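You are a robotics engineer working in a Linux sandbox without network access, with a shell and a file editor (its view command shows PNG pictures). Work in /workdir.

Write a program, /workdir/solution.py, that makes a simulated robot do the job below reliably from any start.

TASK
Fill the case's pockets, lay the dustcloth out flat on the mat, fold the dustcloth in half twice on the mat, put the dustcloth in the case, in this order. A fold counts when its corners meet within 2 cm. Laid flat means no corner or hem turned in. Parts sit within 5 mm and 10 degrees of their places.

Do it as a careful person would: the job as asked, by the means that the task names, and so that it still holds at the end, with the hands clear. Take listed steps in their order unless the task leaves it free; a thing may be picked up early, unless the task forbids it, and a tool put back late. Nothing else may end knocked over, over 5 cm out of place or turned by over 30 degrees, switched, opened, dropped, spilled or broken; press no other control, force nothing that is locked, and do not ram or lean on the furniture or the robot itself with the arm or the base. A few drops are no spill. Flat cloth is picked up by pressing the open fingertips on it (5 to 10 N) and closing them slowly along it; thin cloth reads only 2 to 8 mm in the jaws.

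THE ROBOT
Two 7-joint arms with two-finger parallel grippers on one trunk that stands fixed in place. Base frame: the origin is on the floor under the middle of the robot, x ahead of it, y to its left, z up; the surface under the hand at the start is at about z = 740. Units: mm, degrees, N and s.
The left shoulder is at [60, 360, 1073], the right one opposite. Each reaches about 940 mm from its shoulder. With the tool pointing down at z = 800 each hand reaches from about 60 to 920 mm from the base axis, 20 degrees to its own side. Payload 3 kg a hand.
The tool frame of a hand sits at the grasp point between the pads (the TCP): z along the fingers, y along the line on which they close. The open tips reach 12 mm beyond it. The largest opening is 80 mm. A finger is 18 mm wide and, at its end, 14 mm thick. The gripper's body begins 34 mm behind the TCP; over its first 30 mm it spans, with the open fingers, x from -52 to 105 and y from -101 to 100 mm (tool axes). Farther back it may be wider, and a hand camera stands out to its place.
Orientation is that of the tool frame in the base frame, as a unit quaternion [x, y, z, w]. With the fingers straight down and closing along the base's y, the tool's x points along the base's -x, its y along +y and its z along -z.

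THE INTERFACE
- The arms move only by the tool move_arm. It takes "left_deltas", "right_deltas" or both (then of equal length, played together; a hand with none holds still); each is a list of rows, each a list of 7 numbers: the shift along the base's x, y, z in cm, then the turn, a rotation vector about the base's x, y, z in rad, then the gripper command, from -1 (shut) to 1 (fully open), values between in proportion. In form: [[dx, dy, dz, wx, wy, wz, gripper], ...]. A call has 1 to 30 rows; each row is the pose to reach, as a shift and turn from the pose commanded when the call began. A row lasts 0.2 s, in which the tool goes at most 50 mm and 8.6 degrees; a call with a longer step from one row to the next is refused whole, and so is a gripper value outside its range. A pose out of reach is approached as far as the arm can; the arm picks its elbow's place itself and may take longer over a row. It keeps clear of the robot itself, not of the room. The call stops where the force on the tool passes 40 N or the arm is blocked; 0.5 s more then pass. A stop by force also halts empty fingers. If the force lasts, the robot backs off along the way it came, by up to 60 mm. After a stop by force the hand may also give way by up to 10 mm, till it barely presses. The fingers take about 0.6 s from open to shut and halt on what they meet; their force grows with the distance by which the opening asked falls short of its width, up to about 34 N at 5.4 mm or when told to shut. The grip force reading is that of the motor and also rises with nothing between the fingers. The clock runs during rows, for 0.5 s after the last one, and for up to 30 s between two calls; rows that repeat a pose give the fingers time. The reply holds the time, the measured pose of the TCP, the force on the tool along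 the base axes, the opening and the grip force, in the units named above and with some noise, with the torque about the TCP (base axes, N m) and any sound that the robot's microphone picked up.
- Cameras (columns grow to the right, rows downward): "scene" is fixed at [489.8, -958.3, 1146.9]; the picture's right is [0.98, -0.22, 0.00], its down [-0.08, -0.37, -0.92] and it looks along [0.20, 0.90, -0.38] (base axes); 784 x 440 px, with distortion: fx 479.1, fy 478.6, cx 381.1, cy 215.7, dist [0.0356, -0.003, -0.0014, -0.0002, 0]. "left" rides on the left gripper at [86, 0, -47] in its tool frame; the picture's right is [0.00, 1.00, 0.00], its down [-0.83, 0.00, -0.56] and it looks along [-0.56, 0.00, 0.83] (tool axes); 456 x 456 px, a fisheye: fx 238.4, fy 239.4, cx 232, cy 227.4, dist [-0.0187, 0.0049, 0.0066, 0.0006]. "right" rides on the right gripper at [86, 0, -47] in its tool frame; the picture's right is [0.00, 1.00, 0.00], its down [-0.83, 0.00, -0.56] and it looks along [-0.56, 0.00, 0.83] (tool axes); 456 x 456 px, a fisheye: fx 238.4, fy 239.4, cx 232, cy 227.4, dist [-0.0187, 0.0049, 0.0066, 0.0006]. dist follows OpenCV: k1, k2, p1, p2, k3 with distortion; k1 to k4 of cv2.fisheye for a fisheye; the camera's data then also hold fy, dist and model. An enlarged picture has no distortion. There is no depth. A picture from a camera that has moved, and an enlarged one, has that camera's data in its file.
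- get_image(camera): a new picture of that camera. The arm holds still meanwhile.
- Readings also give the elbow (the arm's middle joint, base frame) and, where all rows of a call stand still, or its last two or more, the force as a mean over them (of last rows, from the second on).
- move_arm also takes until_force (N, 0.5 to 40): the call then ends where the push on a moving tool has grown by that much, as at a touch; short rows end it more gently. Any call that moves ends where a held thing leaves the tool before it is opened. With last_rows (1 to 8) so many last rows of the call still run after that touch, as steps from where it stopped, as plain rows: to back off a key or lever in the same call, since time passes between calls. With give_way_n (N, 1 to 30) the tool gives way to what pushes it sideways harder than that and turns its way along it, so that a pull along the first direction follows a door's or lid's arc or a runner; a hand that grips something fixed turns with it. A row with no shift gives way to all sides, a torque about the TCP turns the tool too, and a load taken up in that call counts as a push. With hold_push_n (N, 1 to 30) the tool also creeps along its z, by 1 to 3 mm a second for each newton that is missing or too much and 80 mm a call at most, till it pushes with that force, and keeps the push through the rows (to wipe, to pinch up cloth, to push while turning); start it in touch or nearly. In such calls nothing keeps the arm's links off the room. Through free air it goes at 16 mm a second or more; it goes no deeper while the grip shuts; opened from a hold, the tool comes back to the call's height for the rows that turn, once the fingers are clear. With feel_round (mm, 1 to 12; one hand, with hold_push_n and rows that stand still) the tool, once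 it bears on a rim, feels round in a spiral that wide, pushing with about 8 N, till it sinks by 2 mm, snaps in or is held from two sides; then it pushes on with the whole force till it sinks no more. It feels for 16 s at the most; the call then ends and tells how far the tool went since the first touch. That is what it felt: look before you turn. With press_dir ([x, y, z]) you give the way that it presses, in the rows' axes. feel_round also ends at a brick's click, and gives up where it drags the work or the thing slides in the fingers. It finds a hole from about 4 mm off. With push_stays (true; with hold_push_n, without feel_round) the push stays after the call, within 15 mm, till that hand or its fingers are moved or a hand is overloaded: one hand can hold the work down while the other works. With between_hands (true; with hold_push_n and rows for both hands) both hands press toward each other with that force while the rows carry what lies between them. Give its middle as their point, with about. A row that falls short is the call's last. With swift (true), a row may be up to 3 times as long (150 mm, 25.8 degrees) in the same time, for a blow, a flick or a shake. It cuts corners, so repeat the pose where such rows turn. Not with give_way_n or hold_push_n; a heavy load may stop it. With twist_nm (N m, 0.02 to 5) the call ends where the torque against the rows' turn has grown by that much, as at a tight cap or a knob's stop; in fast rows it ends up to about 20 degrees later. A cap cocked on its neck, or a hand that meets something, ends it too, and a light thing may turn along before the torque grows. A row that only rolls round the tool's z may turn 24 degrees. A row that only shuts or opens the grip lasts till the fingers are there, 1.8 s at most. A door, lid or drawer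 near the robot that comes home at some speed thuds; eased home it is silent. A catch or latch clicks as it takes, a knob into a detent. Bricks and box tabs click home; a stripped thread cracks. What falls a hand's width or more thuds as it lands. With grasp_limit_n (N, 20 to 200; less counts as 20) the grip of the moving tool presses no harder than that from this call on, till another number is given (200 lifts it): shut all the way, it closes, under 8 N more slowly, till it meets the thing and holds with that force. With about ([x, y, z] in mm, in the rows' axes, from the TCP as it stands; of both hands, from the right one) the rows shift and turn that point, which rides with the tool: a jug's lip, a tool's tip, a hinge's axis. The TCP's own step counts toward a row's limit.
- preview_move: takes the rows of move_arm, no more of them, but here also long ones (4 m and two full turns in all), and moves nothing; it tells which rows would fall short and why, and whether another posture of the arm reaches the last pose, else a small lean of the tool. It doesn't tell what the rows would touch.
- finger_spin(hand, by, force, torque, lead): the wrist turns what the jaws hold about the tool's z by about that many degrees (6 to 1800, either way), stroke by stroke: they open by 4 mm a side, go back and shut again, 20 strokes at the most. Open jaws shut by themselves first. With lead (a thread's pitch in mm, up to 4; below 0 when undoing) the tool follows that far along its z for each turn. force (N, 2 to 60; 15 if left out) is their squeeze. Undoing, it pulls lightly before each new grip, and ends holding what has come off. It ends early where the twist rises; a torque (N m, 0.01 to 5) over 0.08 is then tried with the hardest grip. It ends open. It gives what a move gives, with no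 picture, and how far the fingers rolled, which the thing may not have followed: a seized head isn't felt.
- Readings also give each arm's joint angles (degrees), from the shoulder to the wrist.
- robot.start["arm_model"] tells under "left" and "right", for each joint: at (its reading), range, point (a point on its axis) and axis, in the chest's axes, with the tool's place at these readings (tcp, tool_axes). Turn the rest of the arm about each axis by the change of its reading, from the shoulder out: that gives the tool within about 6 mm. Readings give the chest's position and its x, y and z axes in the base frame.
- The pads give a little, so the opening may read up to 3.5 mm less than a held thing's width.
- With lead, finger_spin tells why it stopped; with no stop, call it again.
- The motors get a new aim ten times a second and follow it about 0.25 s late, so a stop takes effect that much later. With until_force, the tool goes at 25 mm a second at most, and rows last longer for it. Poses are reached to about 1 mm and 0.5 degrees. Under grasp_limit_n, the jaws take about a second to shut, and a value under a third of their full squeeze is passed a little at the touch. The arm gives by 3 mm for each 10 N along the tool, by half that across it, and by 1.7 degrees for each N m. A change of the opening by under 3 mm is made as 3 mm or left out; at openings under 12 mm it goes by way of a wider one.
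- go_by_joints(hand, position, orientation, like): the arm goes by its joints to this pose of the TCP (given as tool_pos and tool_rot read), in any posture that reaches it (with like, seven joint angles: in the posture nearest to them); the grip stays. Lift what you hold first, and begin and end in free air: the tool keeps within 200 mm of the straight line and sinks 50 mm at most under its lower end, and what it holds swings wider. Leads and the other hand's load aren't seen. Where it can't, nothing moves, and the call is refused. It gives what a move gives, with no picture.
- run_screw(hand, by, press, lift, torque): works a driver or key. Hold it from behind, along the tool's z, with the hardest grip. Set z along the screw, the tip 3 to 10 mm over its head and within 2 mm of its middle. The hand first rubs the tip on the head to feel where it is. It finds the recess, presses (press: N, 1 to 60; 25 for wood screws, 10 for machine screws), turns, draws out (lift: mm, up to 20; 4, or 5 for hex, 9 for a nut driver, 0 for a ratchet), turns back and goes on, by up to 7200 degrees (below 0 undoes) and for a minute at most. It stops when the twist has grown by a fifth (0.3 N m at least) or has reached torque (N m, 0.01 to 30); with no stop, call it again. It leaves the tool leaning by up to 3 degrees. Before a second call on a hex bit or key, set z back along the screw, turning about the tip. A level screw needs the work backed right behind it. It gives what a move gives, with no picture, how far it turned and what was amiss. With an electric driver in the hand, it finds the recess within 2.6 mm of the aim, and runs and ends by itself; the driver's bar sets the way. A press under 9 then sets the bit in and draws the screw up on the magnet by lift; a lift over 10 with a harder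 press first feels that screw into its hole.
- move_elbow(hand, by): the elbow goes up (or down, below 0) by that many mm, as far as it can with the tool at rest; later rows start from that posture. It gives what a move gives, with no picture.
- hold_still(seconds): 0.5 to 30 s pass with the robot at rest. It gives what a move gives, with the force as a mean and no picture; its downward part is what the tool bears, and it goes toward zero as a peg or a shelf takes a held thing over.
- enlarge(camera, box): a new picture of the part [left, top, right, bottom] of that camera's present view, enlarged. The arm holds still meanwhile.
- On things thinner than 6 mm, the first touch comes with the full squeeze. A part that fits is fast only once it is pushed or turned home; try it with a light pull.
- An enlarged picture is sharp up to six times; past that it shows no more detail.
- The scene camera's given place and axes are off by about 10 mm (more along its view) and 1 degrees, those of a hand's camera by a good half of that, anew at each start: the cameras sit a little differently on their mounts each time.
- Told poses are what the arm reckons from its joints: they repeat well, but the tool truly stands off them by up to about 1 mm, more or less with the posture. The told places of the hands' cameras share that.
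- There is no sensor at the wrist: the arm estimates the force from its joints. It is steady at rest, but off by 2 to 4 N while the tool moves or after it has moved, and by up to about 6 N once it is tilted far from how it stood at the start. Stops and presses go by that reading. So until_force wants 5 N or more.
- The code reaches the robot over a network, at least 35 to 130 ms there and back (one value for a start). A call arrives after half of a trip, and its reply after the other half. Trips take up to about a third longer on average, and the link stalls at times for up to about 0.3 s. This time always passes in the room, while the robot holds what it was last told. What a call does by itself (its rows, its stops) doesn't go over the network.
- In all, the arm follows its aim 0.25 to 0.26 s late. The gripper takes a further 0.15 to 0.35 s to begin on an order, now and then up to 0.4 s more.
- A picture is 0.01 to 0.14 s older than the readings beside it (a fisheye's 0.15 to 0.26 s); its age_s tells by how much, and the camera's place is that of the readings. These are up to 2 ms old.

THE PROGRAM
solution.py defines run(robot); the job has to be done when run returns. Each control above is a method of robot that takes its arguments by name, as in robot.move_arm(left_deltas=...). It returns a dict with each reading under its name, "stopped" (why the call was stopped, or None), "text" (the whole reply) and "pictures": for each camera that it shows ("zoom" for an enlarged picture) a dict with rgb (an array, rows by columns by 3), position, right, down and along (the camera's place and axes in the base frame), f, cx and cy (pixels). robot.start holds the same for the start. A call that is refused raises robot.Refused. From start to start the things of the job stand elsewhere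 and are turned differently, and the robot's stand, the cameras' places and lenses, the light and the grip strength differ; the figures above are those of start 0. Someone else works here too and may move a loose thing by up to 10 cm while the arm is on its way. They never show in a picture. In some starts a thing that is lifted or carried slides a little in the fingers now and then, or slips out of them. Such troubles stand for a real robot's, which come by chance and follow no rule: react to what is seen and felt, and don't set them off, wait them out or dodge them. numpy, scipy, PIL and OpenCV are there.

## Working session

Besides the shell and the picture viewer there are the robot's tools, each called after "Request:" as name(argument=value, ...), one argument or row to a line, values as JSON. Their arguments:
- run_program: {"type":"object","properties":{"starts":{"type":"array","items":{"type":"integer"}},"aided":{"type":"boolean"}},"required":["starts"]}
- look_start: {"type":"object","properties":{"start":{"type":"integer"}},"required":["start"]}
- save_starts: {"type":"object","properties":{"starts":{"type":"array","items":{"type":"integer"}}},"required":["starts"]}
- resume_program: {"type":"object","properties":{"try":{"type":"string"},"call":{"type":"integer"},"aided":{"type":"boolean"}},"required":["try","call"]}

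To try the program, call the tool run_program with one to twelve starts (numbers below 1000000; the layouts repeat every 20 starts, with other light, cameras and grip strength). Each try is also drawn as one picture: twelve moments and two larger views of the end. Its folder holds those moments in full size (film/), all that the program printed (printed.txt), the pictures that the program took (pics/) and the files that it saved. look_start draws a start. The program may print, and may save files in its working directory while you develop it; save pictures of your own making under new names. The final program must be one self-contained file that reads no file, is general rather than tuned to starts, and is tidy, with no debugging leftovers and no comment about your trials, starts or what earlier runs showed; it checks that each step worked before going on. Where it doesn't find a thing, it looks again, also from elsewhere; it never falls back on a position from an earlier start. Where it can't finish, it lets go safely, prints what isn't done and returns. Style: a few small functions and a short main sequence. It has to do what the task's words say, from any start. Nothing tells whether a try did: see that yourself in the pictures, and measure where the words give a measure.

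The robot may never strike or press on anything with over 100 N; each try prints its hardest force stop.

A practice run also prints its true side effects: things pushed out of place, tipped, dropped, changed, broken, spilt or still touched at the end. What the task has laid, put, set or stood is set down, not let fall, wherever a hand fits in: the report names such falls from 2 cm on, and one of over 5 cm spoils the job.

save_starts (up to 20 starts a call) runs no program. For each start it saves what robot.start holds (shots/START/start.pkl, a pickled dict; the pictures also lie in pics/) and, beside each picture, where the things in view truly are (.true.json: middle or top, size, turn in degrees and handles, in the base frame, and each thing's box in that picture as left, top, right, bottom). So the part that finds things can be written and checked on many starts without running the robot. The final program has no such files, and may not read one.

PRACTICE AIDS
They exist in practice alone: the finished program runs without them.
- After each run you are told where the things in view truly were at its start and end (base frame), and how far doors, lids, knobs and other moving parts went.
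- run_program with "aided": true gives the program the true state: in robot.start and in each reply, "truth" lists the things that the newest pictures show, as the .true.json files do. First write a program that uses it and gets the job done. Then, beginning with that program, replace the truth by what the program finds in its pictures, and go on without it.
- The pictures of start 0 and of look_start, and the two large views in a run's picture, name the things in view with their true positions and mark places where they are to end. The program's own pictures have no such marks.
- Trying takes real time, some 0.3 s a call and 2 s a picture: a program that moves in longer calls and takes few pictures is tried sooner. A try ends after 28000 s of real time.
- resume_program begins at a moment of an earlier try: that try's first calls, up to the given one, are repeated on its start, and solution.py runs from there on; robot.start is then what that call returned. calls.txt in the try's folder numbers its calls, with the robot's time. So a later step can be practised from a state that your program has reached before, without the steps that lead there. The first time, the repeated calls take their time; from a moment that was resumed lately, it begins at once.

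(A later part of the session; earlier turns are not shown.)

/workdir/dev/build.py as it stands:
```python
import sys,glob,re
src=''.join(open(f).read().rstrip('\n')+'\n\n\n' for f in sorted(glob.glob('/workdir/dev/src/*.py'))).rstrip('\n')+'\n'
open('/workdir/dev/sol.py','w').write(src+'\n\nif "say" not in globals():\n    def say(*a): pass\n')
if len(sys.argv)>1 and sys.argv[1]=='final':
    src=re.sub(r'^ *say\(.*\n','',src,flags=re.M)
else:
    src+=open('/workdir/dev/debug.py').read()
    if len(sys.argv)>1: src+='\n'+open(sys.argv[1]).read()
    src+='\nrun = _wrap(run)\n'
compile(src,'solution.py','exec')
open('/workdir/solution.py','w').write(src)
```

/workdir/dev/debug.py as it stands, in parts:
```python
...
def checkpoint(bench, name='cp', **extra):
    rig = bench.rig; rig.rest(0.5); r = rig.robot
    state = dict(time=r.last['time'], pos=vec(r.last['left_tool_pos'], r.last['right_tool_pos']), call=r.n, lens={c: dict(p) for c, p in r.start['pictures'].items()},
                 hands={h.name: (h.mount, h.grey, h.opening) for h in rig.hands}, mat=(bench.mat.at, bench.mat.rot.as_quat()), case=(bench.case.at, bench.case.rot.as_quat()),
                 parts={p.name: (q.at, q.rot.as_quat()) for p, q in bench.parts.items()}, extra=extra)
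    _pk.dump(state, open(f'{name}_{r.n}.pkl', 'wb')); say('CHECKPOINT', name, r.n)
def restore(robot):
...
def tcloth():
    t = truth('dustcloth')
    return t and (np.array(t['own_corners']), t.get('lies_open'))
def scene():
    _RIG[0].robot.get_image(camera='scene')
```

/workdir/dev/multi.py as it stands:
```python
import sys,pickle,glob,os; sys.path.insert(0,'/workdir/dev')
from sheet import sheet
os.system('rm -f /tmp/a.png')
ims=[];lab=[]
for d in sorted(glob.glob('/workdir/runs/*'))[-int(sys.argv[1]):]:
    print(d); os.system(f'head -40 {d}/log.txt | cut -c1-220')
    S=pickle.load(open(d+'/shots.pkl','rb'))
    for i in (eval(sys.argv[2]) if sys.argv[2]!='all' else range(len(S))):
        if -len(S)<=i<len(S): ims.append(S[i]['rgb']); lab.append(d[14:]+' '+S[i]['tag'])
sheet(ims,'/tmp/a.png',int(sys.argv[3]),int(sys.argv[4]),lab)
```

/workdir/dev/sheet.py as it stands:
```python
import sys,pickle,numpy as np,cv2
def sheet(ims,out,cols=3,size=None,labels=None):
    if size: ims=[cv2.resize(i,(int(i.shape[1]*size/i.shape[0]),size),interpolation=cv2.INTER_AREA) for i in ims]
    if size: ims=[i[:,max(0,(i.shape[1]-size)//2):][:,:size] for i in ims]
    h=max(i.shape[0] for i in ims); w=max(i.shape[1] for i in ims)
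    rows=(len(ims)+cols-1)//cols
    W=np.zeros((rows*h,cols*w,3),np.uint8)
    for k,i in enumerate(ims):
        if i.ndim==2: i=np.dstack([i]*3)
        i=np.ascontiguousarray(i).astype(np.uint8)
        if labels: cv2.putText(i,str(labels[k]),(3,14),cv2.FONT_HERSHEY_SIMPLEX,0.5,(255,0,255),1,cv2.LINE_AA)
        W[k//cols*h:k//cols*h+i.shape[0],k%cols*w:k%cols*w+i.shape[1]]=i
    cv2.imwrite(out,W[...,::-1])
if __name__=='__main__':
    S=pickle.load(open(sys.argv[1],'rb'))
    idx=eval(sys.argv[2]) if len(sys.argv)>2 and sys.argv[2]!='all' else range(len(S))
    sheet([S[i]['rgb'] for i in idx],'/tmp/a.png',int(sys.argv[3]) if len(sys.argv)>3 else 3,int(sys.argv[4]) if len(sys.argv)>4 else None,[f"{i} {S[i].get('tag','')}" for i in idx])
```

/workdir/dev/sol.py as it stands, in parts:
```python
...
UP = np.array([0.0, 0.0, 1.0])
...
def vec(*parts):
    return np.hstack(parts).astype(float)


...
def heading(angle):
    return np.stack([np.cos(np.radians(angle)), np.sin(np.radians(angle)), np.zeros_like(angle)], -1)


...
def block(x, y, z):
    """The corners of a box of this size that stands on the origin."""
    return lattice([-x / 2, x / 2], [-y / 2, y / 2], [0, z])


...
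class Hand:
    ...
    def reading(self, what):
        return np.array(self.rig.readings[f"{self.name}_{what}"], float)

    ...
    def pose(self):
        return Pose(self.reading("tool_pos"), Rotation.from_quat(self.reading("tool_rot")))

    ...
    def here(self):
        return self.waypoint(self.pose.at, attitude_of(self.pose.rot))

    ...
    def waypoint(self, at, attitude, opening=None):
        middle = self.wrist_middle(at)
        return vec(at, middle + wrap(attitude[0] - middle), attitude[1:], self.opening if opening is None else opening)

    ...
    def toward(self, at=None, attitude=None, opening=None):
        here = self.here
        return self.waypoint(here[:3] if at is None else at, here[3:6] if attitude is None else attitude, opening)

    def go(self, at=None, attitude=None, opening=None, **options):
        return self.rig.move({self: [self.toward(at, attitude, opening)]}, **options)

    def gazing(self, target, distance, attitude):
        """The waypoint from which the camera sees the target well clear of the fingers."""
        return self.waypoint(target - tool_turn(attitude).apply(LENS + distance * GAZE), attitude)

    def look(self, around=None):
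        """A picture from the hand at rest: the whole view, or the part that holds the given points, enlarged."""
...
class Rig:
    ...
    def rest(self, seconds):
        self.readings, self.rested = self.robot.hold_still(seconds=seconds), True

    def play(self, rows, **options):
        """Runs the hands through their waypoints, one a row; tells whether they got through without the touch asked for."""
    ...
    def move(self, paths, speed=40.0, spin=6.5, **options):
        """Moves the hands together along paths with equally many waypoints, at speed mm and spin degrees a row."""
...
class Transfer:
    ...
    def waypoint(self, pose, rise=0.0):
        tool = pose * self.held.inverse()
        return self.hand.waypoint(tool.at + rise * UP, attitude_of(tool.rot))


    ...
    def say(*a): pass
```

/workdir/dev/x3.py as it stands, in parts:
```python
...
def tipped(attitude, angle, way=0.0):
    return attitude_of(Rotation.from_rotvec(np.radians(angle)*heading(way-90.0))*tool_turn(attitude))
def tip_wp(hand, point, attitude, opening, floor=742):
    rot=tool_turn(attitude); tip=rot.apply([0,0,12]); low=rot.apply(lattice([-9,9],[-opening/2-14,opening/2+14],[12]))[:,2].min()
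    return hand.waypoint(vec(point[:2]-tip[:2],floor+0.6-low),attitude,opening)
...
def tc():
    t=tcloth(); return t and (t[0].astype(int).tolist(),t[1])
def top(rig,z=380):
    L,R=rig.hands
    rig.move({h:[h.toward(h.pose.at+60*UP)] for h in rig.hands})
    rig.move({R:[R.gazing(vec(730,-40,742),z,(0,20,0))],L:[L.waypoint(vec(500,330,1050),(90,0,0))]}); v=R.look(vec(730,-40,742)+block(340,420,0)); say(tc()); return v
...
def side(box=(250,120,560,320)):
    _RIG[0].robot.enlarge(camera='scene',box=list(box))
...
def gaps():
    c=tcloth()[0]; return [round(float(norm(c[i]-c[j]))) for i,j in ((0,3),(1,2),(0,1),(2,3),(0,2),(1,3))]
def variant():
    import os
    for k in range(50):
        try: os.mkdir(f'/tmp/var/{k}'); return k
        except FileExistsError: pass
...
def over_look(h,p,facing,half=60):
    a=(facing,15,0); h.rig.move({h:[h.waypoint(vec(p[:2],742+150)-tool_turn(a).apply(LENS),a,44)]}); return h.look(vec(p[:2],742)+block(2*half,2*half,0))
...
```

View /tmp/a.png

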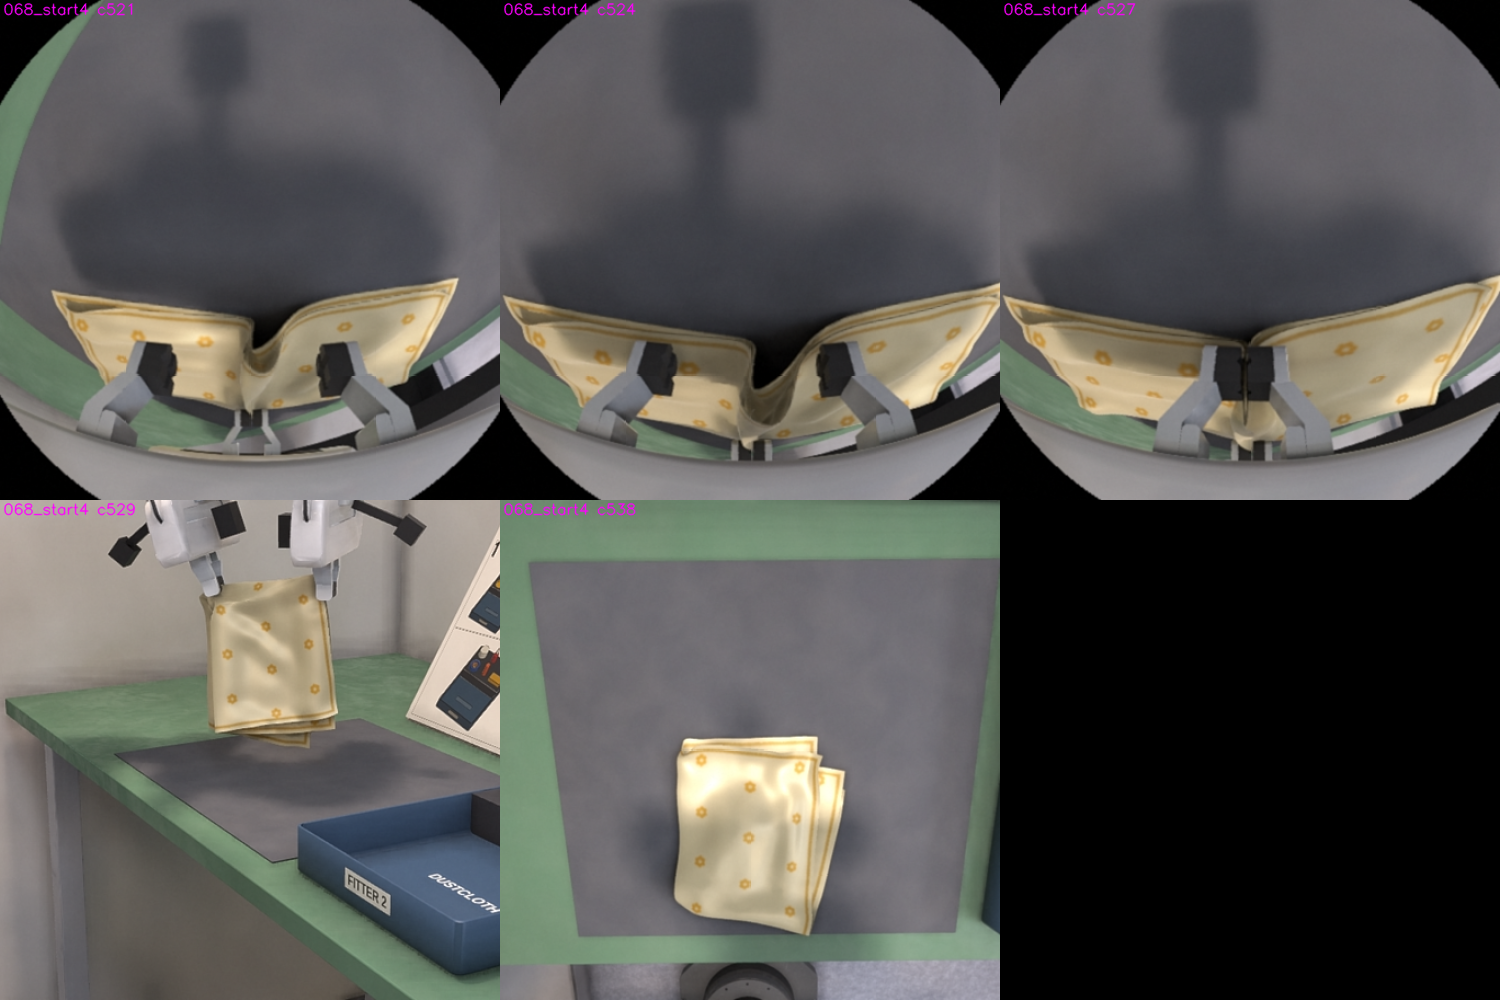

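```bash
cd /workdir; for d in 055 056 057 058 059 060 061 062 063; do echo == $d; grep -v restored runs/${d}_start4/log.txt | cut -c1-200 | head -14; done
```

```text
== 055
[510 t892.0] ([[897, 66, 743], [656, -190, 743], [653, -188, 748], [888, 55, 751]], 0.51) [16, 6, 352, 338, 352, 338]
[514 t906.3] closed right z 755.9 dt 10.5 WIDTH 2.0 2.0
[521 t918.5] closed left z 757.4 dt 5.4 WIDTH 6.9 6.6
[527 t923.8] ([[775, -44, 785], [760, -72, 785], [746, -57, 789], [776, -27, 791]], 0.1) [18, 21, 32, 42, 32, 48]
[529 t928.3] ([[795, -96, 786], [765, -104, 785], [767, -82, 789], [801, -81, 790]], 0.09) [17, 22, 31, 34, 31, 43]
[530 t929.5] CHECKPOINT cpx 530
[532 t935.1] ([[767, -102, 743], [750, -95, 743], [730, -70, 742], [765, -93, 747]], 0.24) [10, 32, 18, 42, 49, 16]
[537 t946.6] ([[767, -102, 743], [751, -95, 743], [730, -70, 742], [765, -93, 747]], 0.24)
[537 t946.6] [10, 33, 17, 42, 49, 15]
[538 t947.7] CHECKPOINT cpx 538
real 117 cpu 2
== 056
[535 t940.6] ([[778, -105, 743], [775, -99, 743], [775, -70, 743], [779, -87, 746]], 0.24) [18, 29, 7, 18, 35, 13]
[540 t950.6] ([[777, -105, 743], [774, -99, 743], [774, -70, 743], [778, -87, 746]], 0.25)
[540 t950.6] [18, 29, 7, 18, 35, 13]
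[541 t951.7] CHECKPOINT cpx 541
   [stop] 546 stopped in row 11 (right hand): the held thing left the tool; the comm [-1.0, 0.2, 1.0] [-0.5, -0.5, 1.2]
[548 t972.3] closed right z 757.8 dt 12.6 WIDTH 8.6 3.3
[553 t978.6] ([[715, -59, 789], [709, -71, 787], [695, -63, 792], [735, -61, 820]], 0.09) [37, 17, 14, 49, 21, 43]
[554 t979.8] CHECKPOINT cpx 554
real 113 cpu 1
== 057
[506 t884.7] variant 0
[516 t895.9] ([[897, 66, 743], [656, -190, 743], [651, -189, 749], [892, 57, 751]], 0.51) [13, 8, 352, 344, 354, 342]
[516 t895.9] 20.9
[521 t910.8] closed dt 7.8 WIDTH [5.6 2. ] [5.6 2. ]
[526 t916.0] ([[670, 63, 743], [670, -11, 743], [754, -63, 786], [768, -41, 787]], 0.12) [150, 108, 74, 26, 157, 112] [ 1.3 -2.9  0.4] [-0.3  0.1 -1.6]
[528 t923.9] ([[745, 70, 743], [754, 28, 743], [831, -104, 761], [850, -106, 766]], 0.12) [206, 154, 43, 20, 195, 166]
[529 t930.3] ([[750, 73, 743], [774, 43, 743], [765, -106, 743], [760, -113, 751]], 0.32) [186, 149, 38, 12, 180, 157]
[534 t940.2] ([[751, 73, 743], [773, 43, 743], [764, -106, 743], [759, -113, 750]], 0.34)
[534 t940.2] [186, 149, 37, 11, 179, 157]
[535 t941.6] CHECKPOINT cpx 535
real 95 cpu 1
== 058
[506 t884.7] variant 0
[516 t896.0] ([[897, 66, 743], [656, -190, 743], [652, -189, 748], [889, 57, 751]], 0.51) [14, 6, 352, 342, 354, 340]
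[516 t896.0] 20.9
   [stop] 520 stopped in row 12 (right hand): the held thing left the tool; the comm [-0.9, -0.5, 2.3] [0.3, -0.8, 2.2]
[522 t915.1] closed dt 10.7 WIDTH [4.  1.7] [1.7 1.7]
[527 t920.3] ([[719, -1, 743], [624, 15, 743], [752, -64, 790], [771, -38, 793]], 0.12) [81, 158, 96, 32, 85, 164] [ 0.8 -1.4 -1.5] [-1.3 -1.2 -1.9]
[529 t928.1] ([[780, -3, 743], [757, 67, 743], [837, -102, 765], [852, -101, 772]], 0.12) [125, 188, 74, 17, 116, 195]
[530 t934.5] ([[788, -2, 743], [758, 67, 743], [754, -113, 743], [757, -100, 753]], 0.32) [103, 180, 75, 17, 116, 167]
[535 t945.2] ([[791, -2, 743], [758, 67, 743], [754, -113, 743], [757, -100, 754]], 0.33)
[535 t945.2] [104, 180, 76, 17, 117, 167]
[536 t946.3] CHECKPOINT cpx 536
real 98 cpu 1
== 059
[506 t884.7] variant 1
[516 t895.8] ([[897, 66, 743], [656, -190, 743], [651, -189, 749], [891, 57, 752]], 0.51) [14, 8, 352, 344, 354, 341]
[516 t895.8] 21.6
   [text] 520 ['right handm can: row 4 (row 4: the arm is stretched; short by 0.0 mm and 0.0 degrees)']
[521 t907.7] closed dt 3.2 WIDTH [44.2 43.9] [0. 0.]
[526 t913.7] ([[897, 66, 743], [656, -190, 743], [651, -189, 748], [891, 58, 752]], 0.52) [13, 7, 352, 344, 354, 342] [-1.4 -0.9 -0.7] [ 1.9 -1.1 -0.6]
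[528 t921.5] ([[897, 66, 743], [656, -190, 743], [651, -189, 748], [891, 58, 752]], 0.52) [13, 7, 352, 344, 354, 342]
[529 t927.9] ([[897, 66, 743], [656, -190, 743], [651, -189, 748], [891, 58, 752]], 0.52) [13, 7, 352, 344, 354, 342]
[534 t938.6] ([[897, 66, 743], [656, -190, 743], [651, -189, 748], [891, 58, 752]], 0.52)
[534 t938.6] [13, 7, 352, 344, 354, 342]
[535 t939.8] CHECKPOINT cpx 535
real 38 cpu 1
== 060
[506 t884.7] variant 0
[513 t893.3] [-2.5  6.2 -3.5  5. ] ([[897, 66, 743], [656, -190, 743], [651, -190, 749], [892, 58, 752]], 0.51) [13, 8, 352, 346, 355, 342]
   [stop] 517 stopped in row 14 (right hand): the held thing left the tool; the comm [-0.6, -0.8, 2.2] [0.7, 0.8, 0.8]
[519 t920.4] closed dt 20.2 WIDTH [5.6 1.7] [1.7 1.7]
[524 t925.8] ([[753, 6, 743], [674, -24, 743], [764, -57, 786], [777, -46, 786]], 0.11) [72, 105, 85, 17, 77, 114] [ 0.5 -1.8 -0.7] [ 1.1 -0.2 -0.4]
[526 t933.9] ([[789, 3, 743], [768, 6, 743], [849, -94, 762], [860, -95, 764]], 0.11) [123, 130, 21, 11, 116, 138]
[528 t941.3] ([[789, 2, 743], [768, 6, 743], [763, -99, 743], [763, -97, 749]], 0.28) [103, 105, 21, 6, 104, 103]
[533 t951.0] ([[789, 2, 742], [768, 6, 743], [763, -99, 743], [763, -98, 747]], 0.3)
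[533 t951.0] [103, 105, 21, 4, 104, 104]
[534 t952.2] CHECKPOINT cpx 534
real 113 cpu 2
== 061
[506 t884.7] variant 1
[513 t893.6] [-2.5  7.  -3.8  5.8] ([[897, 66, 743], [656, -190, 743], [651, -190, 749], [891, 57, 752]], 0.51) [14, 8, 352, 344, 355, 341]
[518 t909.5] closed dt 8.6 WIDTH [1.7 0. ] [1.7 0. ]
[523 t914.7] ([[735, 47, 743], [681, 5, 743], [694, 18, 768], [747, -6, 769]], 0.13) [60, 31, 68, 58, 56, 72] [ 0.  -0.4 -1.3] [ 1.7 -1.1 -0.4]
[525 t922.7] ([[786, 41, 743], [787, 57, 743], [823, 36, 750], [860, -57, 747]], 0.14) [123, 42, 16, 100, 38, 135]
[527 t930.1] ([[804, 47, 743], [783, 60, 742], [780, 35, 743], [770, -58, 744]], 0.24) [110, 25, 25, 94, 27, 119]
[532 t940.7] ([[805, 48, 743], [783, 60, 742], [780, 35, 743], [770, -52, 743]], 0.25)
[532 t940.7] [106, 25, 25, 88, 28, 113]
[533 t941.8] CHECKPOINT cpx 533
real 96 cpu 2
== 062
[506 t884.7] variant 0
[513 t893.9] [-2.8  9.  -3.8  7.8] ([[897, 66, 743], [656, -190, 743], [651, -189, 749], [891, 57, 751]], 0.51) [13, 8, 352, 344, 354, 341]
   [stop] 517 stopped in row 8 (right hand): the held thing left the tool; the comma [-0.6, 0.4, 2.2] [2.5, -1.6, 1.5]
[519 t913.8] closed dt 10.8 WIDTH [3.3 1.7] [1.7 1.7]
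[524 t919.0] ([[792, -53, 783], [769, -72, 784], [757, -65, 789], [776, -41, 788]], 0.09) [21, 15, 30, 31, 37, 32] [-0.8 -0.5  0.2] [ 2.9 -1.9  0.8]
[526 t927.1] ([[873, -111, 765], [833, -103, 762], [832, -89, 764], [871, -87, 768]], 0.08) [24, 14, 41, 39, 47, 42]
[528 t934.6] ([[770, -110, 743], [765, -98, 743], [767, -84, 743], [768, -82, 752]], 0.25) [29, 14, 13, 9, 26, 19]
[533 t944.2] ([[770, -110, 743], [765, -98, 743], [767, -84, 743], [768, -82, 752]], 0.26)
[533 t944.2] [29, 14, 13, 9, 26, 19]
[534 t945.3] CHECKPOINT cpx 534
real 106 cpu 1
== 063
[506 t884.7] variant 1
[513 t893.8] [-2.5 11.5 -3.5 10.2] ([[897, 66, 743], [656, -190, 743], [652, -189, 749], [890, 57, 751]], 0.51) [14, 7, 352, 342, 354, 340]
   [stop] 517 stopped in row 8 (right hand): the held thing left the tool; the comma [-0.2, -0.2, 1.6] [0.5, -2.3, 1.8]
[519 t916.7] closed dt 14.8 WIDTH [2.  1.7] [1.7 1.7]
[524 t921.9] ([[786, -55, 782], [767, -73, 783], [756, -65, 788], [778, -41, 788]], 0.07) [17, 14, 26, 33, 32, 34] [ 0.5 -0.6 -1. ] [ 1.4 -0.7 -0.3]
[526 t929.9] ([[869, -110, 766], [834, -102, 762], [833, -89, 764], [869, -91, 769]], 0.08) [19, 13, 36, 36, 42, 37]
[528 t937.4] ([[770, -107, 743], [767, -96, 744], [767, -87, 743], [769, -88, 753]], 0.25) [21, 9, 11, 10, 20, 12]
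[533 t947.0] ([[771, -107, 743], [768, -96, 744], [767, -87, 743], [769, -88, 753]], 0.26)
[533 t947.0] [22, 9, 11, 10, 20, 12]
[534 t948.1] CHECKPOINT cpx 534
real 109 cpu 1
```

```bash
cd /workdir
cat dev/xp.py > dev/x3.py; cat >> dev/x3.py <<'EOF'
def pat(h,p,way,push,gap=0.0,back=30,opening=14):
    n=heading(float(way)); a=(way+180,0,0); w=tip_wp(h,vec(p[:2],0)-n*9,a,opening,742+gap)
    s=w-vec(n*back,0,0,0,0)
    h.rig.move({h:[s+vec(0,0,60,0,0,0,0),s+vec(0,0,6,0,0,0,0)]}); h.go(s[:3],speed=1.5)
    h.rig.move({h:[w]},speed=3,**(dict(hold_push_n=push,press_dir=[0,0,-1]) if push else {})); say('pat',h.pose.at,h.reading('contact_force'),tc(),gaps())
    h.look()
    h.rig.move({h:[w+vec(0,0,4,0,0,0,0),w+vec(-n[:2]*10,8,0,0,0,0),s+vec(0,0,50,0,0,0,0)]},speed=10); say(tc(),gaps())
def run(robot):
    bench=restore(robot); rig=bench.rig; L,R=rig.hands; v=variant(); say('variant',v)
    push,gap=[(0,-0.3),(3,0),(0,-0.3)][v]
    c=tcloth()[0]; say(tc(),gaps())
    pat(R,vec(c[:,0].mean()-12,c[:,1].max()+2),90,push,gap,back=40)
    top(rig); say(gaps()); checkpoint(bench,'cpx')
EOF
python3 dev/build.py dev/x3.py; rm -rf /tmp/var; mkdir /tmp/var
```

```text
(no output)
```

Request:
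resume_program(
  try="062_start4",
  call=534,
  aided=true,
)

```text
start 4: the program crashed; ended at 954 s after 3 calls; force stops 1, the hardest at 40 N; side effects: dust cloth is still touched; picture: runs/069_start4/film.png
truly, at the start (base frame, mm): grease pot middle [625.0, 47.0, 763.0], turned 94.0 degrees; thread lock bottle middle [718.0, 119.0, 782.0], turned 86.0 degrees; tape roll middle [808.0, -160.0, 754.0], turned -58.0 degrees; wax stick middle [802.0, 55.0, 773.0], turned -166.0 degrees; bit box middle [664.0, -173.0, 756.0], turned 96.0 degrees; short screwdriver middle [761.0, -34.0, 756.0], turned -142.0 degrees; dustcloth middle [804.0, 258.0, 764.0], its own corners [[733.0, 298.0, 741.0], [778.0, 188.0, 740.0], [819.0, 167.0, 741.0], [877.0, 369.0, 743.0]], 24% lying open; mat top [745.0, -50.0, 742.0], turned -90.0 degrees; case top [676.0, -410.0, 744.0], turned -90.0 degrees
truly, at the end (base frame, mm): grease pot middle [888.0, -325.0, 793.0], turned 45.0 degrees; thread lock bottle middle [894.0, -399.0, 812.0], turned 52.0 degrees; tape roll middle [814.0, -332.0, 784.0], turned -87.0 degrees; wax stick middle [814.0, -404.0, 803.0], turned 169.0 degrees; bit box middle [812.0, -482.0, 786.0], turned 90.0 degrees; short screwdriver middle [891.0, -480.0, 794.0], turned 135.0 degrees; dustcloth middle [683.0, -31.0, 747.0], its own corners [[769.0, -94.0, 743.0], [763.0, -95.0, 743.0], [767.0, -84.0, 744.0], [767.0, -81.0, 756.0]], 26% lying open; mat top [745.0, -50.0, 742.0], turned -90.0 degrees; case top [676.0, -410.0, 744.0], turned -90.0 degrees; leaflet middle [1067.0, -87.0, 873.0], turned -91.0 degrees; blue kit case middle [750.0, -410.0, 763.0], turned -90.0 degrees
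Traceback (most recent call last):
  File "solution.py", line 925, in run
    try: fn(rec)
         ~~^^^^^
  File "solution.py", line 1121, in run
    pat(R,vec(c[:,0].mean()-12,c[:,1].max()+2),90,push,gap,back=40)
    ~~~^^^^^^^^^^^^^^^^^^^^^^^^^^^^^^^^^^^^^^^^^^^^^^^^^^^^^^^^^^^^
  File "solution.py", line 1114, in pat
    h.rig.move({h:[w]},speed=3,**(dict(hold_push_n=push,press_dir=[0,0,-1]) if push else {})); say('pat',h.pose.at,h.reading('contact_force'),tc(),gaps())
    ~~~~~~~~~~^^^^^^^^^^^^^^^^^^^^^^^^^^^^^^^^^^^^^^^^^^^^^^^^^^^^^^^^^^^^^^^^^^^^^^^^^^^^^^^
  File "solution.py", line 344, in move
    if not self.play(dict(zip(paths, chunk.swapaxes(0, 1))), **options):
           ~~~~~~~~~^^^^^^^^^^^^^^^^^^^^^^^^^^^^^^^^^^^^^^^^^^^^^^^^^^^
  File "solution.py", line 331, in play
    raise Mishap(stop)
<run_path>.Mishap: stopped in row 10 (right hand): the force on the tool passed its limit at 40 N (the readings are from after the stop); the commanded pose is now the measured one
```

Request:
resume_program(
  try="062_start4",
  call=534,
  aided=true,
)

```text
start 4: the program crashed; ended at 953 s after 3 calls; force stops 1, the hardest at 40 N; side effects: dust cloth is still touched; picture: runs/070_start4/film.png
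truly, at the start (base frame, mm): grease pot middle [625.0, 47.0, 763.0], turned 94.0 degrees; thread lock bottle middle [718.0, 119.0, 782.0], turned 86.0 degrees; tape roll middle [808.0, -160.0, 754.0], turned -58.0 degrees; wax stick middle [802.0, 55.0, 773.0], turned -166.0 degrees; bit box middle [664.0, -173.0, 756.0], turned 96.0 degrees; short screwdriver middle [761.0, -34.0, 756.0], turned -142.0 degrees; dustcloth middle [804.0, 258.0, 764.0], its own corners [[733.0, 298.0, 741.0], [778.0, 188.0, 740.0], [819.0, 167.0, 741.0], [877.0, 369.0, 743.0]], 24% lying open; mat top [745.0, -50.0, 742.0], turned -90.0 degrees; case top [676.0, -410.0, 744.0], turned -90.0 degrees
truly, at the end (base frame, mm): grease pot middle [888.0, -325.0, 793.0], turned 45.0 degrees; thread lock bottle middle [894.0, -399.0, 812.0], turned 52.0 degrees; tape roll middle [814.0, -332.0, 784.0], turned -87.0 degrees; wax stick middle [814.0, -404.0, 803.0], turned 169.0 degrees; bit box middle [812.0, -482.0, 786.0], turned 90.0 degrees; short screwdriver middle [891.0, -480.0, 794.0], turned 135.0 degrees; dustcloth middle [683.0, -31.0, 747.0], its own corners [[770.0, -104.0, 743.0], [765.0, -98.0, 743.0], [767.0, -84.0, 743.0], [768.0, -82.0, 752.0]], 26% lying open; mat top [745.0, -50.0, 742.0], turned -90.0 degrees; case top [676.0, -410.0, 744.0], turned -90.0 degrees; blue kit case middle [750.0, -410.0, 763.0], turned -90.0 degrees; leaflet middle [1067.0, -87.0, 873.0], turned -91.0 degrees
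Traceback (most recent call last):
  File "solution.py", line 925, in run
    try: fn(rec)
         ~~^^^^^
  File "solution.py", line 1121, in run
    pat(R,vec(c[:,0].mean()-12,c[:,1].max()+2),90,push,gap,back=40)
    ~~~^^^^^^^^^^^^^^^^^^^^^^^^^^^^^^^^^^^^^^^^^^^^^^^^^^^^^^^^^^^^
  File "solution.py", line 1114, in pat
    h.rig.move({h:[w]},speed=3,**(dict(hold_push_n=push,press_dir=[0,0,-1]) if push else {})); say('pat',h.pose.at,h.reading('contact_force'),tc(),gaps())
    ~~~~~~~~~~^^^^^^^^^^^^^^^^^^^^^^^^^^^^^^^^^^^^^^^^^^^^^^^^^^^^^^^^^^^^^^^^^^^^^^^^^^^^^^^
  File "solution.py", line 344, in move
    if not self.play(dict(zip(paths, chunk.swapaxes(0, 1))), **options):
           ~~~~~~~~~^^^^^^^^^^^^^^^^^^^^^^^^^^^^^^^^^^^^^^^^^^^^^^^^^^^
  File "solution.py", line 331, in play
    raise Mishap(stop)
<run_path>.Mishap: stopped in row 7 (right hand): the force on the tool passed its limit at 40 N (the readings are from after the stop); the commanded pose is now the measured one
```

```bash
cd /workdir; python3 dev/multi.py 2 all 2 600 2>&1 | tail -30
```

```text
restored /workdir/runs/062_start4/cpx_534.pkl 0.2645751311064467
[534 t945.3] variant 0
[534 t945.3] ([[770, -110, 743], [765, -98, 743], [767, -84, 743], [768, -82, 752]], 0.26) [29, 14, 13, 9, 26, 19]
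   [stop] 537 stopped in row 10 (right hand): the force on the tool passed its limit [-0.5, -0.6, 0.6] [0.6, -2.5, 0.0]
real 7 cpu 1
restored /workdir/runs/062_start4/cpx_534.pkl 0.2645751311064467
[534 t945.3] variant 1
[534 t945.3] ([[770, -110, 743], [765, -98, 743], [767, -84, 743], [768, -82, 752]], 0.26) [29, 14, 13, 9, 26, 19]
   [stop] 537 stopped in row 7 (right hand): the force on the tool passed its limit  [-0.6, -1.5, 0.8] [-0.9, -3.5, 0.1]
real 5 cpu 1
/workdir/runs/069_start4
/workdir/runs/070_start4
Traceback (most recent call last):
  File "/workdir/dev/multi.py", line 10, in <module>
    sheet(ims,'/tmp/a.png',int(sys.argv[3]),int(sys.argv[4]),lab)
    ~~~~~^^^^^^^^^^^^^^^^^^^^^^^^^^^^^^^^^^^^^^^^^^^^^^^^^^^^^^^^
  File "/workdir/dev/sheet.py", line 5, in sheet
    h=max(i.shape[0] for i in ims); w=max(i.shape[1] for i in ims)
ValueError: max() iterable argument is empty
```

View /tmp/a.png

```text
The path /tmp/a.png does not exist. Please provide a valid path.
```

```bash
cd /workdir; ls runs/069_start4 runs/069_start4/film; tail -5 runs/069_start4/calls.txt | cut -c1-600; tail -3 runs/070_start4/calls.txt | cut -c1-600
```

```text
runs/069_start4:
calls.txt
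film
film.png
log.txt
printed.txt
shots.pkl
solution.py

runs/069_start4/film:
00_884s.png
01_884s.png
02_884s.png
03_931s.png
04_931s.png
05_931s.png
06_931s.png
07_931s.png
08_931s.png
09_954s.png
10_954s.png
11_954s.png
533 944.2 s enlarge
534 945.3 s hold_still
535 949.5 s move_arm
536 951.1 s move_arm
537 953.6 s move_arm
535 949.4 s move_arm
536 950.9 s move_arm
537 952.7 s move_arm
```

View /workdir/runs/069_start4/film.png

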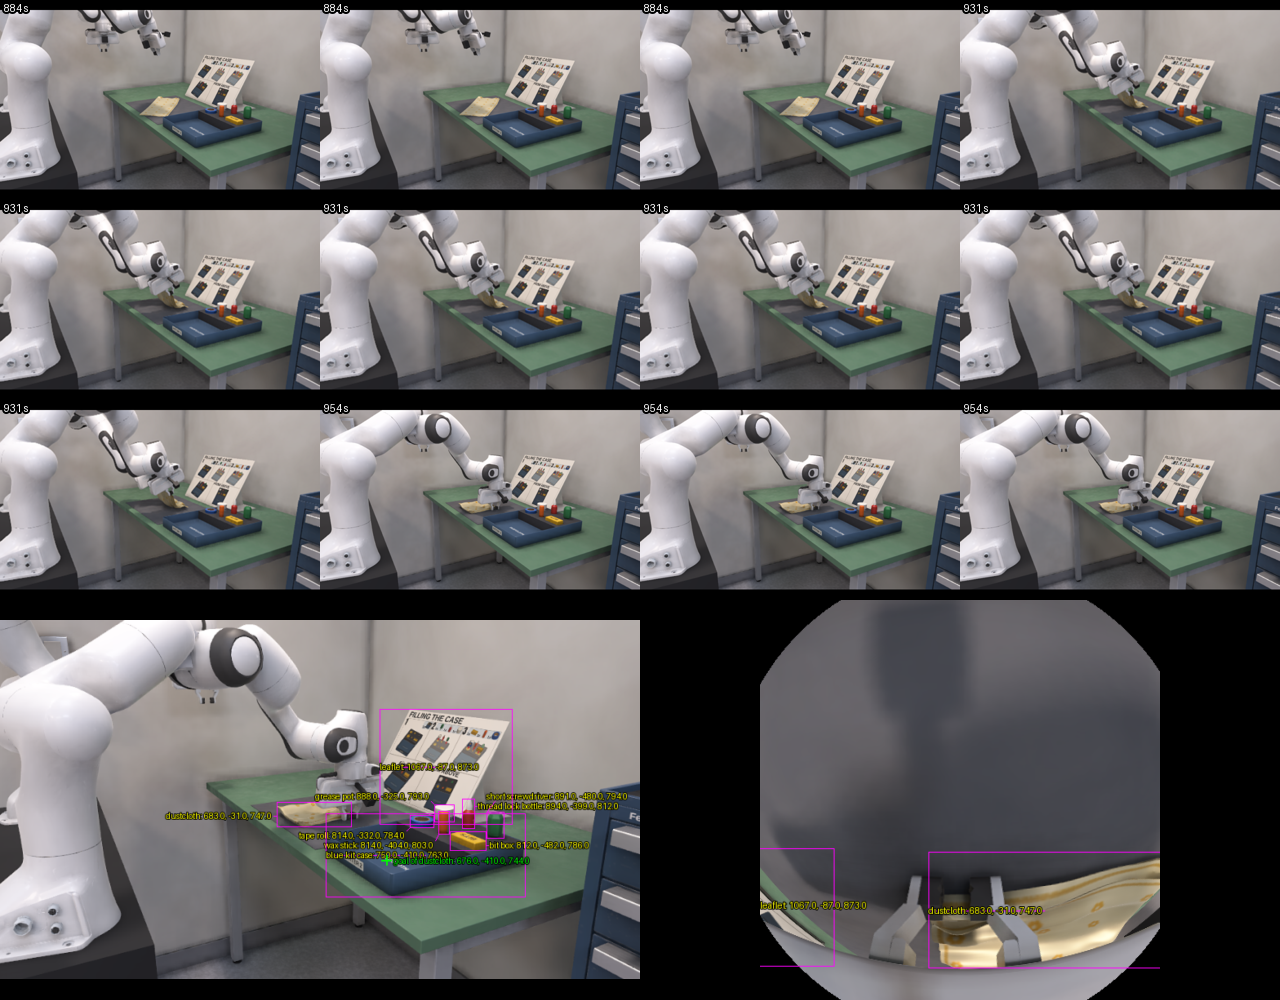

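```bash
cd /workdir
cat >> dev/xp.py <<'EOF'
def bite(h,p,way,opening=50,inside=32,push=8,share=1.0):
    """across a crease at p; way points into the cloth"""
    rig=h.rig; n=heading(float(way)); a=(way-90,0,0); w=tip_wp(h,vec(p[:2],0)+n*(inside-opening/2),a,opening,744)
    rig.move({h:[w+vec(0,0,70,0,0,0,0),w+vec(0,0,12,0,0,0,0)]}); h.go(w[:3],speed=1.5); h.look()
    for k in range(5):
        op=min(opening,h.reading('width')); at=h.pose.at
        try:
            rig.play({h:[h.toward(opening=op)]*(3 if k==0 else 0)+[h.toward(at+share*n*(op-o)/2,opening=o) for o in [*np.arange(op,0,-4),0,0]]},hold_push_n=push,press_dir=[0,0,-1]); break
        except Mishap as m:
            if 'left the tool' not in str(m): raise
    say('bite',h.reading('width'),h.pose.at-w[:3],tc(),gaps()); h.look()
EOF
cat dev/xp.py > dev/x3.py; cat >> dev/x3.py <<'EOF'
def run(robot):
    bench=restore(robot); rig=bench.rig; L,R=rig.hands; v=variant(); say('variant',v)
    c=tcloth()[0]; say(tc(),gaps())
    p=vec(595,c[:,1].mean()+66,742)
    bite(R,p,0,50,30)
    a=R.here[3:6]; at=R.pose.at
    rig.move({R:[R.toward(at+[0,0,15],opening=0)]},speed=5)
    rig.move({R:[R.toward(at+[30,0,90]),R.toward(at+[110,0,230])]},speed=14); rig.rest(0.5); say(R.reading('width'),tc(),gaps()); side((250,100,500,350))
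    B=lambda y,z,tip=0: R.waypoint(vec(676,y,z),tipped((180,0,0),tip,-90))
    if v==0:
        rig.move({R:[B(-500,985),B(-515,935,20)]},speed=14,spin=4); rig.rest(1); say(tc(),gaps()); scene(); checkpoint(bench,'cpx')
        rig.move({R:[B(-495,905,20),B(-385,815,10),B(-345,780,0)]},speed=10,spin=3)
    else:
        rig.move({R:[B(-585,985),B(-590,940,20)]},speed=14,spin=4); rig.rest(1); say(tc(),gaps()); scene(); checkpoint(bench,'cpx')
        rig.move({R:[B(-480,860,20),B(-400,815,10),B(-345,780,0)]},speed=10,spin=3)
    say(tc(),gaps()); scene()
    rig.move({R:[R.toward(opening=24)]*2+[R.toward(R.pose.at+[0,20,10],opening=24),R.toward(R.pose.at+[0,25,80],opening=24)]},speed=10)
    rig.move({R:[R.gazing(vec(676,-410,744),260,(180,10,0))]}); R.look(vec(676,-410,744)+block(200,250,40)); say(tc(),gaps())
EOF
python3 dev/build.py dev/x3.py; rm -rf /tmp/var; mkdir /tmp/var
```

```text
(no output)
```

Request:
resume_program(
  try="063_start4",
  call=534,
  aided=true,
)

```text
start 4: the program ran to its end; ended at 992 s after 22 calls; force stops 0; side effects: none; picture: runs/071_start4/film.png
truly, at the start (base frame, mm): grease pot middle [625.0, 47.0, 763.0], turned 94.0 degrees; thread lock bottle middle [718.0, 119.0, 782.0], turned 86.0 degrees; tape roll middle [808.0, -160.0, 754.0], turned -58.0 degrees; wax stick middle [802.0, 55.0, 773.0], turned -166.0 degrees; bit box middle [664.0, -173.0, 756.0], turned 96.0 degrees; short screwdriver middle [761.0, -34.0, 756.0], turned -142.0 degrees; dustcloth middle [804.0, 258.0, 764.0], its own corners [[733.0, 298.0, 741.0], [778.0, 188.0, 740.0], [819.0, 167.0, 741.0], [877.0, 369.0, 743.0]], 24% lying open; mat top [745.0, -50.0, 742.0], turned -90.0 degrees; case top [676.0, -410.0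, 744.0], turned -90.0 degrees
truly, at the end (base frame, mm): grease pot middle [888.0, -325.0, 793.0], turned 45.0 degrees; thread lock bottle middle [894.0, -399.0, 812.0], turned 52.0 degrees; tape roll middle [814.0, -332.0, 784.0], turned -87.0 degrees; wax stick middle [814.0, -404.0, 803.0], turned 169.0 degrees; bit box middle [812.0, -482.0, 786.0], turned 90.0 degrees; short screwdriver middle [891.0, -480.0, 794.0], turned 135.0 degrees; dustcloth middle [674.0, -409.0, 749.0], its own corners [[610.0, -504.0, 745.0], [607.0, -491.0, 745.0], [616.0, -459.0, 745.0], [615.0, -487.0, 758.0]], 26% lying open; mat top [745.0, -50.0, 742.0], turned -90.0 degrees; case top [676.0, -410.0, 744.0], turned -90.0 degrees; blue kit case middle [750.0, -410.0, 763.0], turned -90.0 degrees
```

Request:
resume_program(
  try="063_start4",
  call=534,
  aided=true,
)

```text
start 4: the program ran to its end; ended at 995 s after 23 calls; force stops 0; side effects: none; picture: runs/072_start4/film.png
truly, at the start (base frame, mm): grease pot middle [625.0, 47.0, 763.0], turned 94.0 degrees; thread lock bottle middle [718.0, 119.0, 782.0], turned 86.0 degrees; tape roll middle [808.0, -160.0, 754.0], turned -58.0 degrees; wax stick middle [802.0, 55.0, 773.0], turned -166.0 degrees; bit box middle [664.0, -173.0, 756.0], turned 96.0 degrees; short screwdriver middle [761.0, -34.0, 756.0], turned -142.0 degrees; dustcloth middle [804.0, 258.0, 764.0], its own corners [[733.0, 298.0, 741.0], [778.0, 188.0, 740.0], [819.0, 167.0, 741.0], [877.0, 369.0, 743.0]], 24% lying open; mat top [745.0, -50.0, 742.0], turned -90.0 degrees; case top [676.0, -410.0, 744.0], turned -90.0 degrees
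truly, at the end (base frame, mm): grease pot middle [888.0, -325.0, 793.0], turned 45.0 degrees; thread lock bottle middle [894.0, -399.0, 812.0], turned 52.0 degrees; tape roll middle [814.0, -332.0, 784.0], turned -87.0 degrees; wax stick middle [814.0, -404.0, 803.0], turned 169.0 degrees; bit box middle [812.0, -482.0, 786.0], turned 90.0 degrees; short screwdriver middle [891.0, -480.0, 794.0], turned 135.0 degrees; dustcloth middle [669.0, -411.0, 747.0], its own corners [[594.0, -497.0, 749.0], [598.0, -495.0, 745.0], [601.0, -494.0, 745.0], [591.0, -471.0, 758.0]], 27% lying open; mat top [745.0, -50.0, 742.0], turned -90.0 degrees; case top [676.0, -410.0, 744.0], turned -90.0 degrees; blue kit case middle [750.0, -410.0, 763.0], turned -90.0 degrees
```

```bash
cd /workdir; python3 dev/multi.py 2 all 6 330 2>&1 | tail -40
```

```text
restored /workdir/runs/063_start4/cpx_534.pkl 0.28284271247461296
[534 t948.1] variant 0
[534 t948.1] ([[771, -107, 743], [768, -96, 744], [767, -87, 743], [769, -88, 753]], 0.26) [22, 9, 11, 10, 20, 12]
[539 t960.2] bite 2.6 [23.8  2.3  0. ] ([[773, -106, 743], [770, -96, 744], [767, -87, 743], [767, -89, 753]], 0.24) [21, 10, 10, 10, 20, 12]
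[544 t967.7] 2.6 ([[742, -95, 808], [720, -96, 811], [713, -88, 814], [782, -61, 832]], 0.08) [58, 11, 22, 76, 30, 74]
[548 t978.7] ([[618, -528, 755], [615, -504, 758], [620, -495, 761], [627, -555, 786]], 0.08) [42, 11, 24, 65, 34, 59]
[550 t979.9] CHECKPOINT cpx 550
[551 t985.6] ([[609, -504, 745], [607, -491, 745], [616, -459, 745], [615, -486, 758]], 0.23) [23, 33, 13, 30, 46, 16]
[556 t991.9] ([[610, -504, 745], [607, -491, 745], [616, -459, 745], [615, -487, 758]], 0.26) [22, 33, 13, 31, 45, 16]
real 97 cpu 1
restored /workdir/runs/063_start4/cpx_534.pkl 0.28284271247461296
[534 t948.1] variant 1
[534 t948.1] ([[771, -107, 743], [768, -96, 744], [767, -87, 743], [769, -88, 753]], 0.26) [22, 9, 11, 10, 20, 12]
[539 t960.2] bite 2.6 [23.8  2.3  0. ] ([[773, -106, 743], [770, -96, 744], [767, -87, 743], [767, -89, 753]], 0.24) [21, 10, 10, 10, 20, 12]
[544 t967.8] 2.6 ([[742, -93, 809], [720, -93, 812], [712, -86, 815], [785, -57, 833]], 0.08) [61, 11, 22, 81, 31, 77]
[548 t979.9] ([[614, -595, 760], [623, -573, 762], [630, -564, 764], [630, -651, 794]], 0.08) [67, 12, 24, 92, 35, 85]
[550 t981.1] CHECKPOINT cpx 550
[552 t988.4] ([[594, -498, 748], [598, -496, 745], [601, -495, 745], [590, -470, 758]], 0.23) [30, 3, 5, 30, 8, 30]
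[557 t994.6] ([[594, -497, 749], [598, -495, 745], [601, -494, 745], [591, -471, 758]], 0.27) [28, 3, 6, 28, 9, 28]
real 116 cpu 1
/workdir/runs/071_start4
/workdir/runs/072_start4
```

View /tmp/a.png

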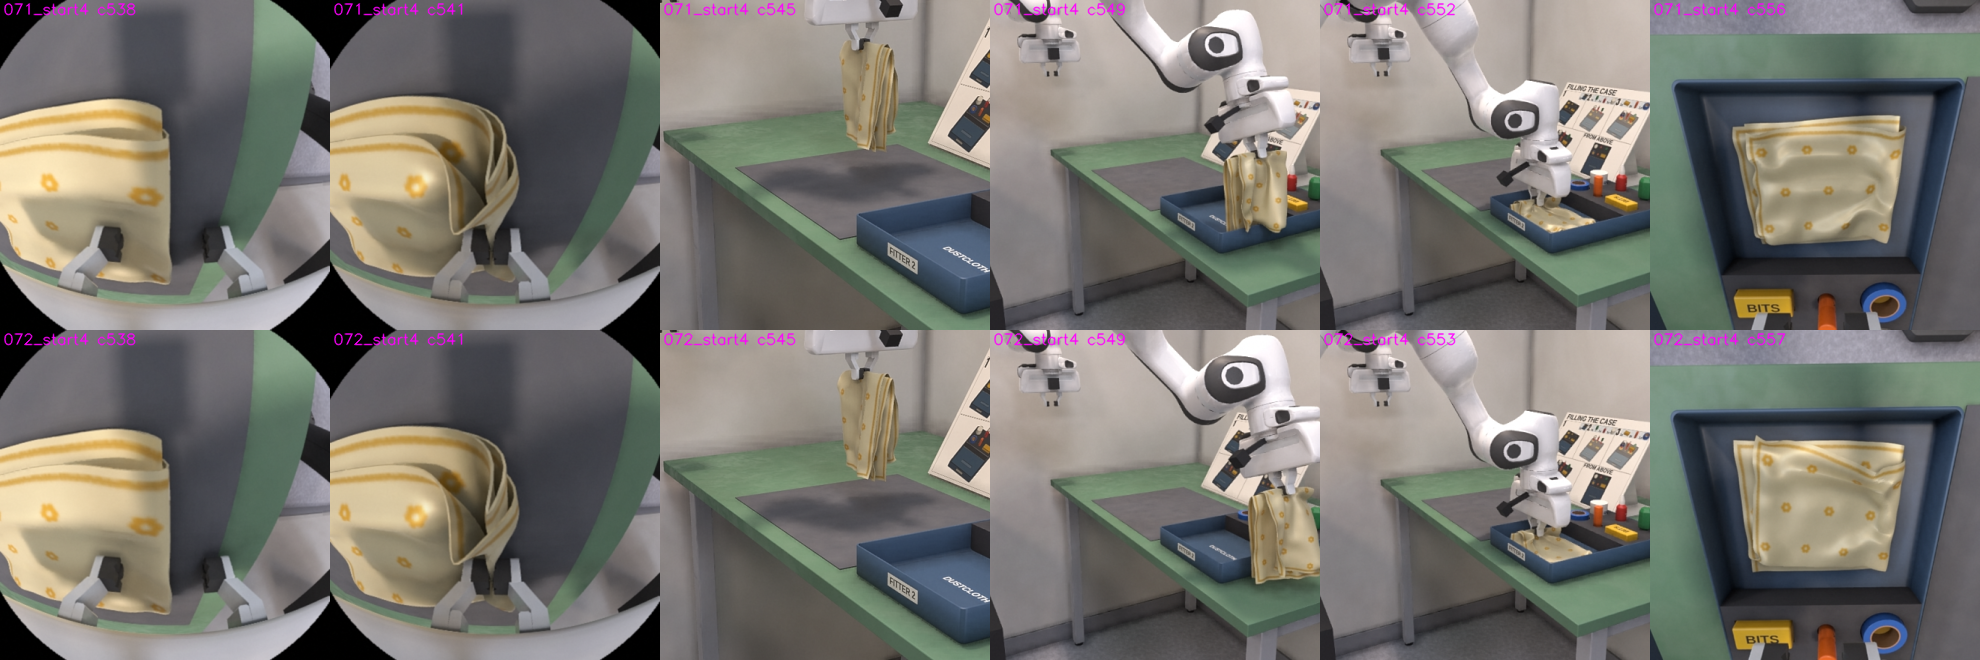

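```bash
cd /workdir
cat >> dev/xp.py <<'EOF'
def stroke(h,p,a,shift,opening=44,floor=742,push=4):
    w=tip_wp(h,vec(p[:2],0),a,opening,floor)
    h.rig.move({h:[vec(w[:2],max(h.pose.at[2],w[2]+70),w[3:]),w+vec(0,0,12,0,0,0,0)]})
    h.go(w[:3]+0.5*UP,speed=1.5); h.look(); h.rig.move({h:[h.toward()]*3+[h.toward(h.pose.at+shift)]},speed=3,hold_push_n=push,press_dir=[0,0,-1]); say('stroke',h.pose.at-w[:3],tc(),gaps())
    h.go(h.pose.at+60*UP,speed=15)
EOF
cat dev/xp.py > dev/x3.py; cat >> dev/x3.py <<'EOF'
def run(robot):
    bench=restore(robot); rig=bench.rig; L,R=rig.hands; v=variant(); say('variant',v)
    R.look(); c=tcloth()[0]; say(tc(),gaps())
    if v==0:
        stroke(R,c[3]+[55,28,0],(-90,0,0),vec(0,-24,0),44,747)
        rig.move({R:[R.gazing(vec(620,-470,744),170,(180,10,0))]}); R.look(vec(620,-470,744)+block(120,120,10)); say(tc(),gaps())
    else:
        over_look(R,c[3],-90)
        stroke(R,c[0]+[-24,-9+7,0],(-90,0,0),vec(0,19,0),10,742.5)
        over_look(R,c[3],-90); say(tc(),gaps())
EOF
python3 dev/build.py dev/x3.py; rm -rf /tmp/var; mkdir /tmp/var
```

```text
(no output)
```

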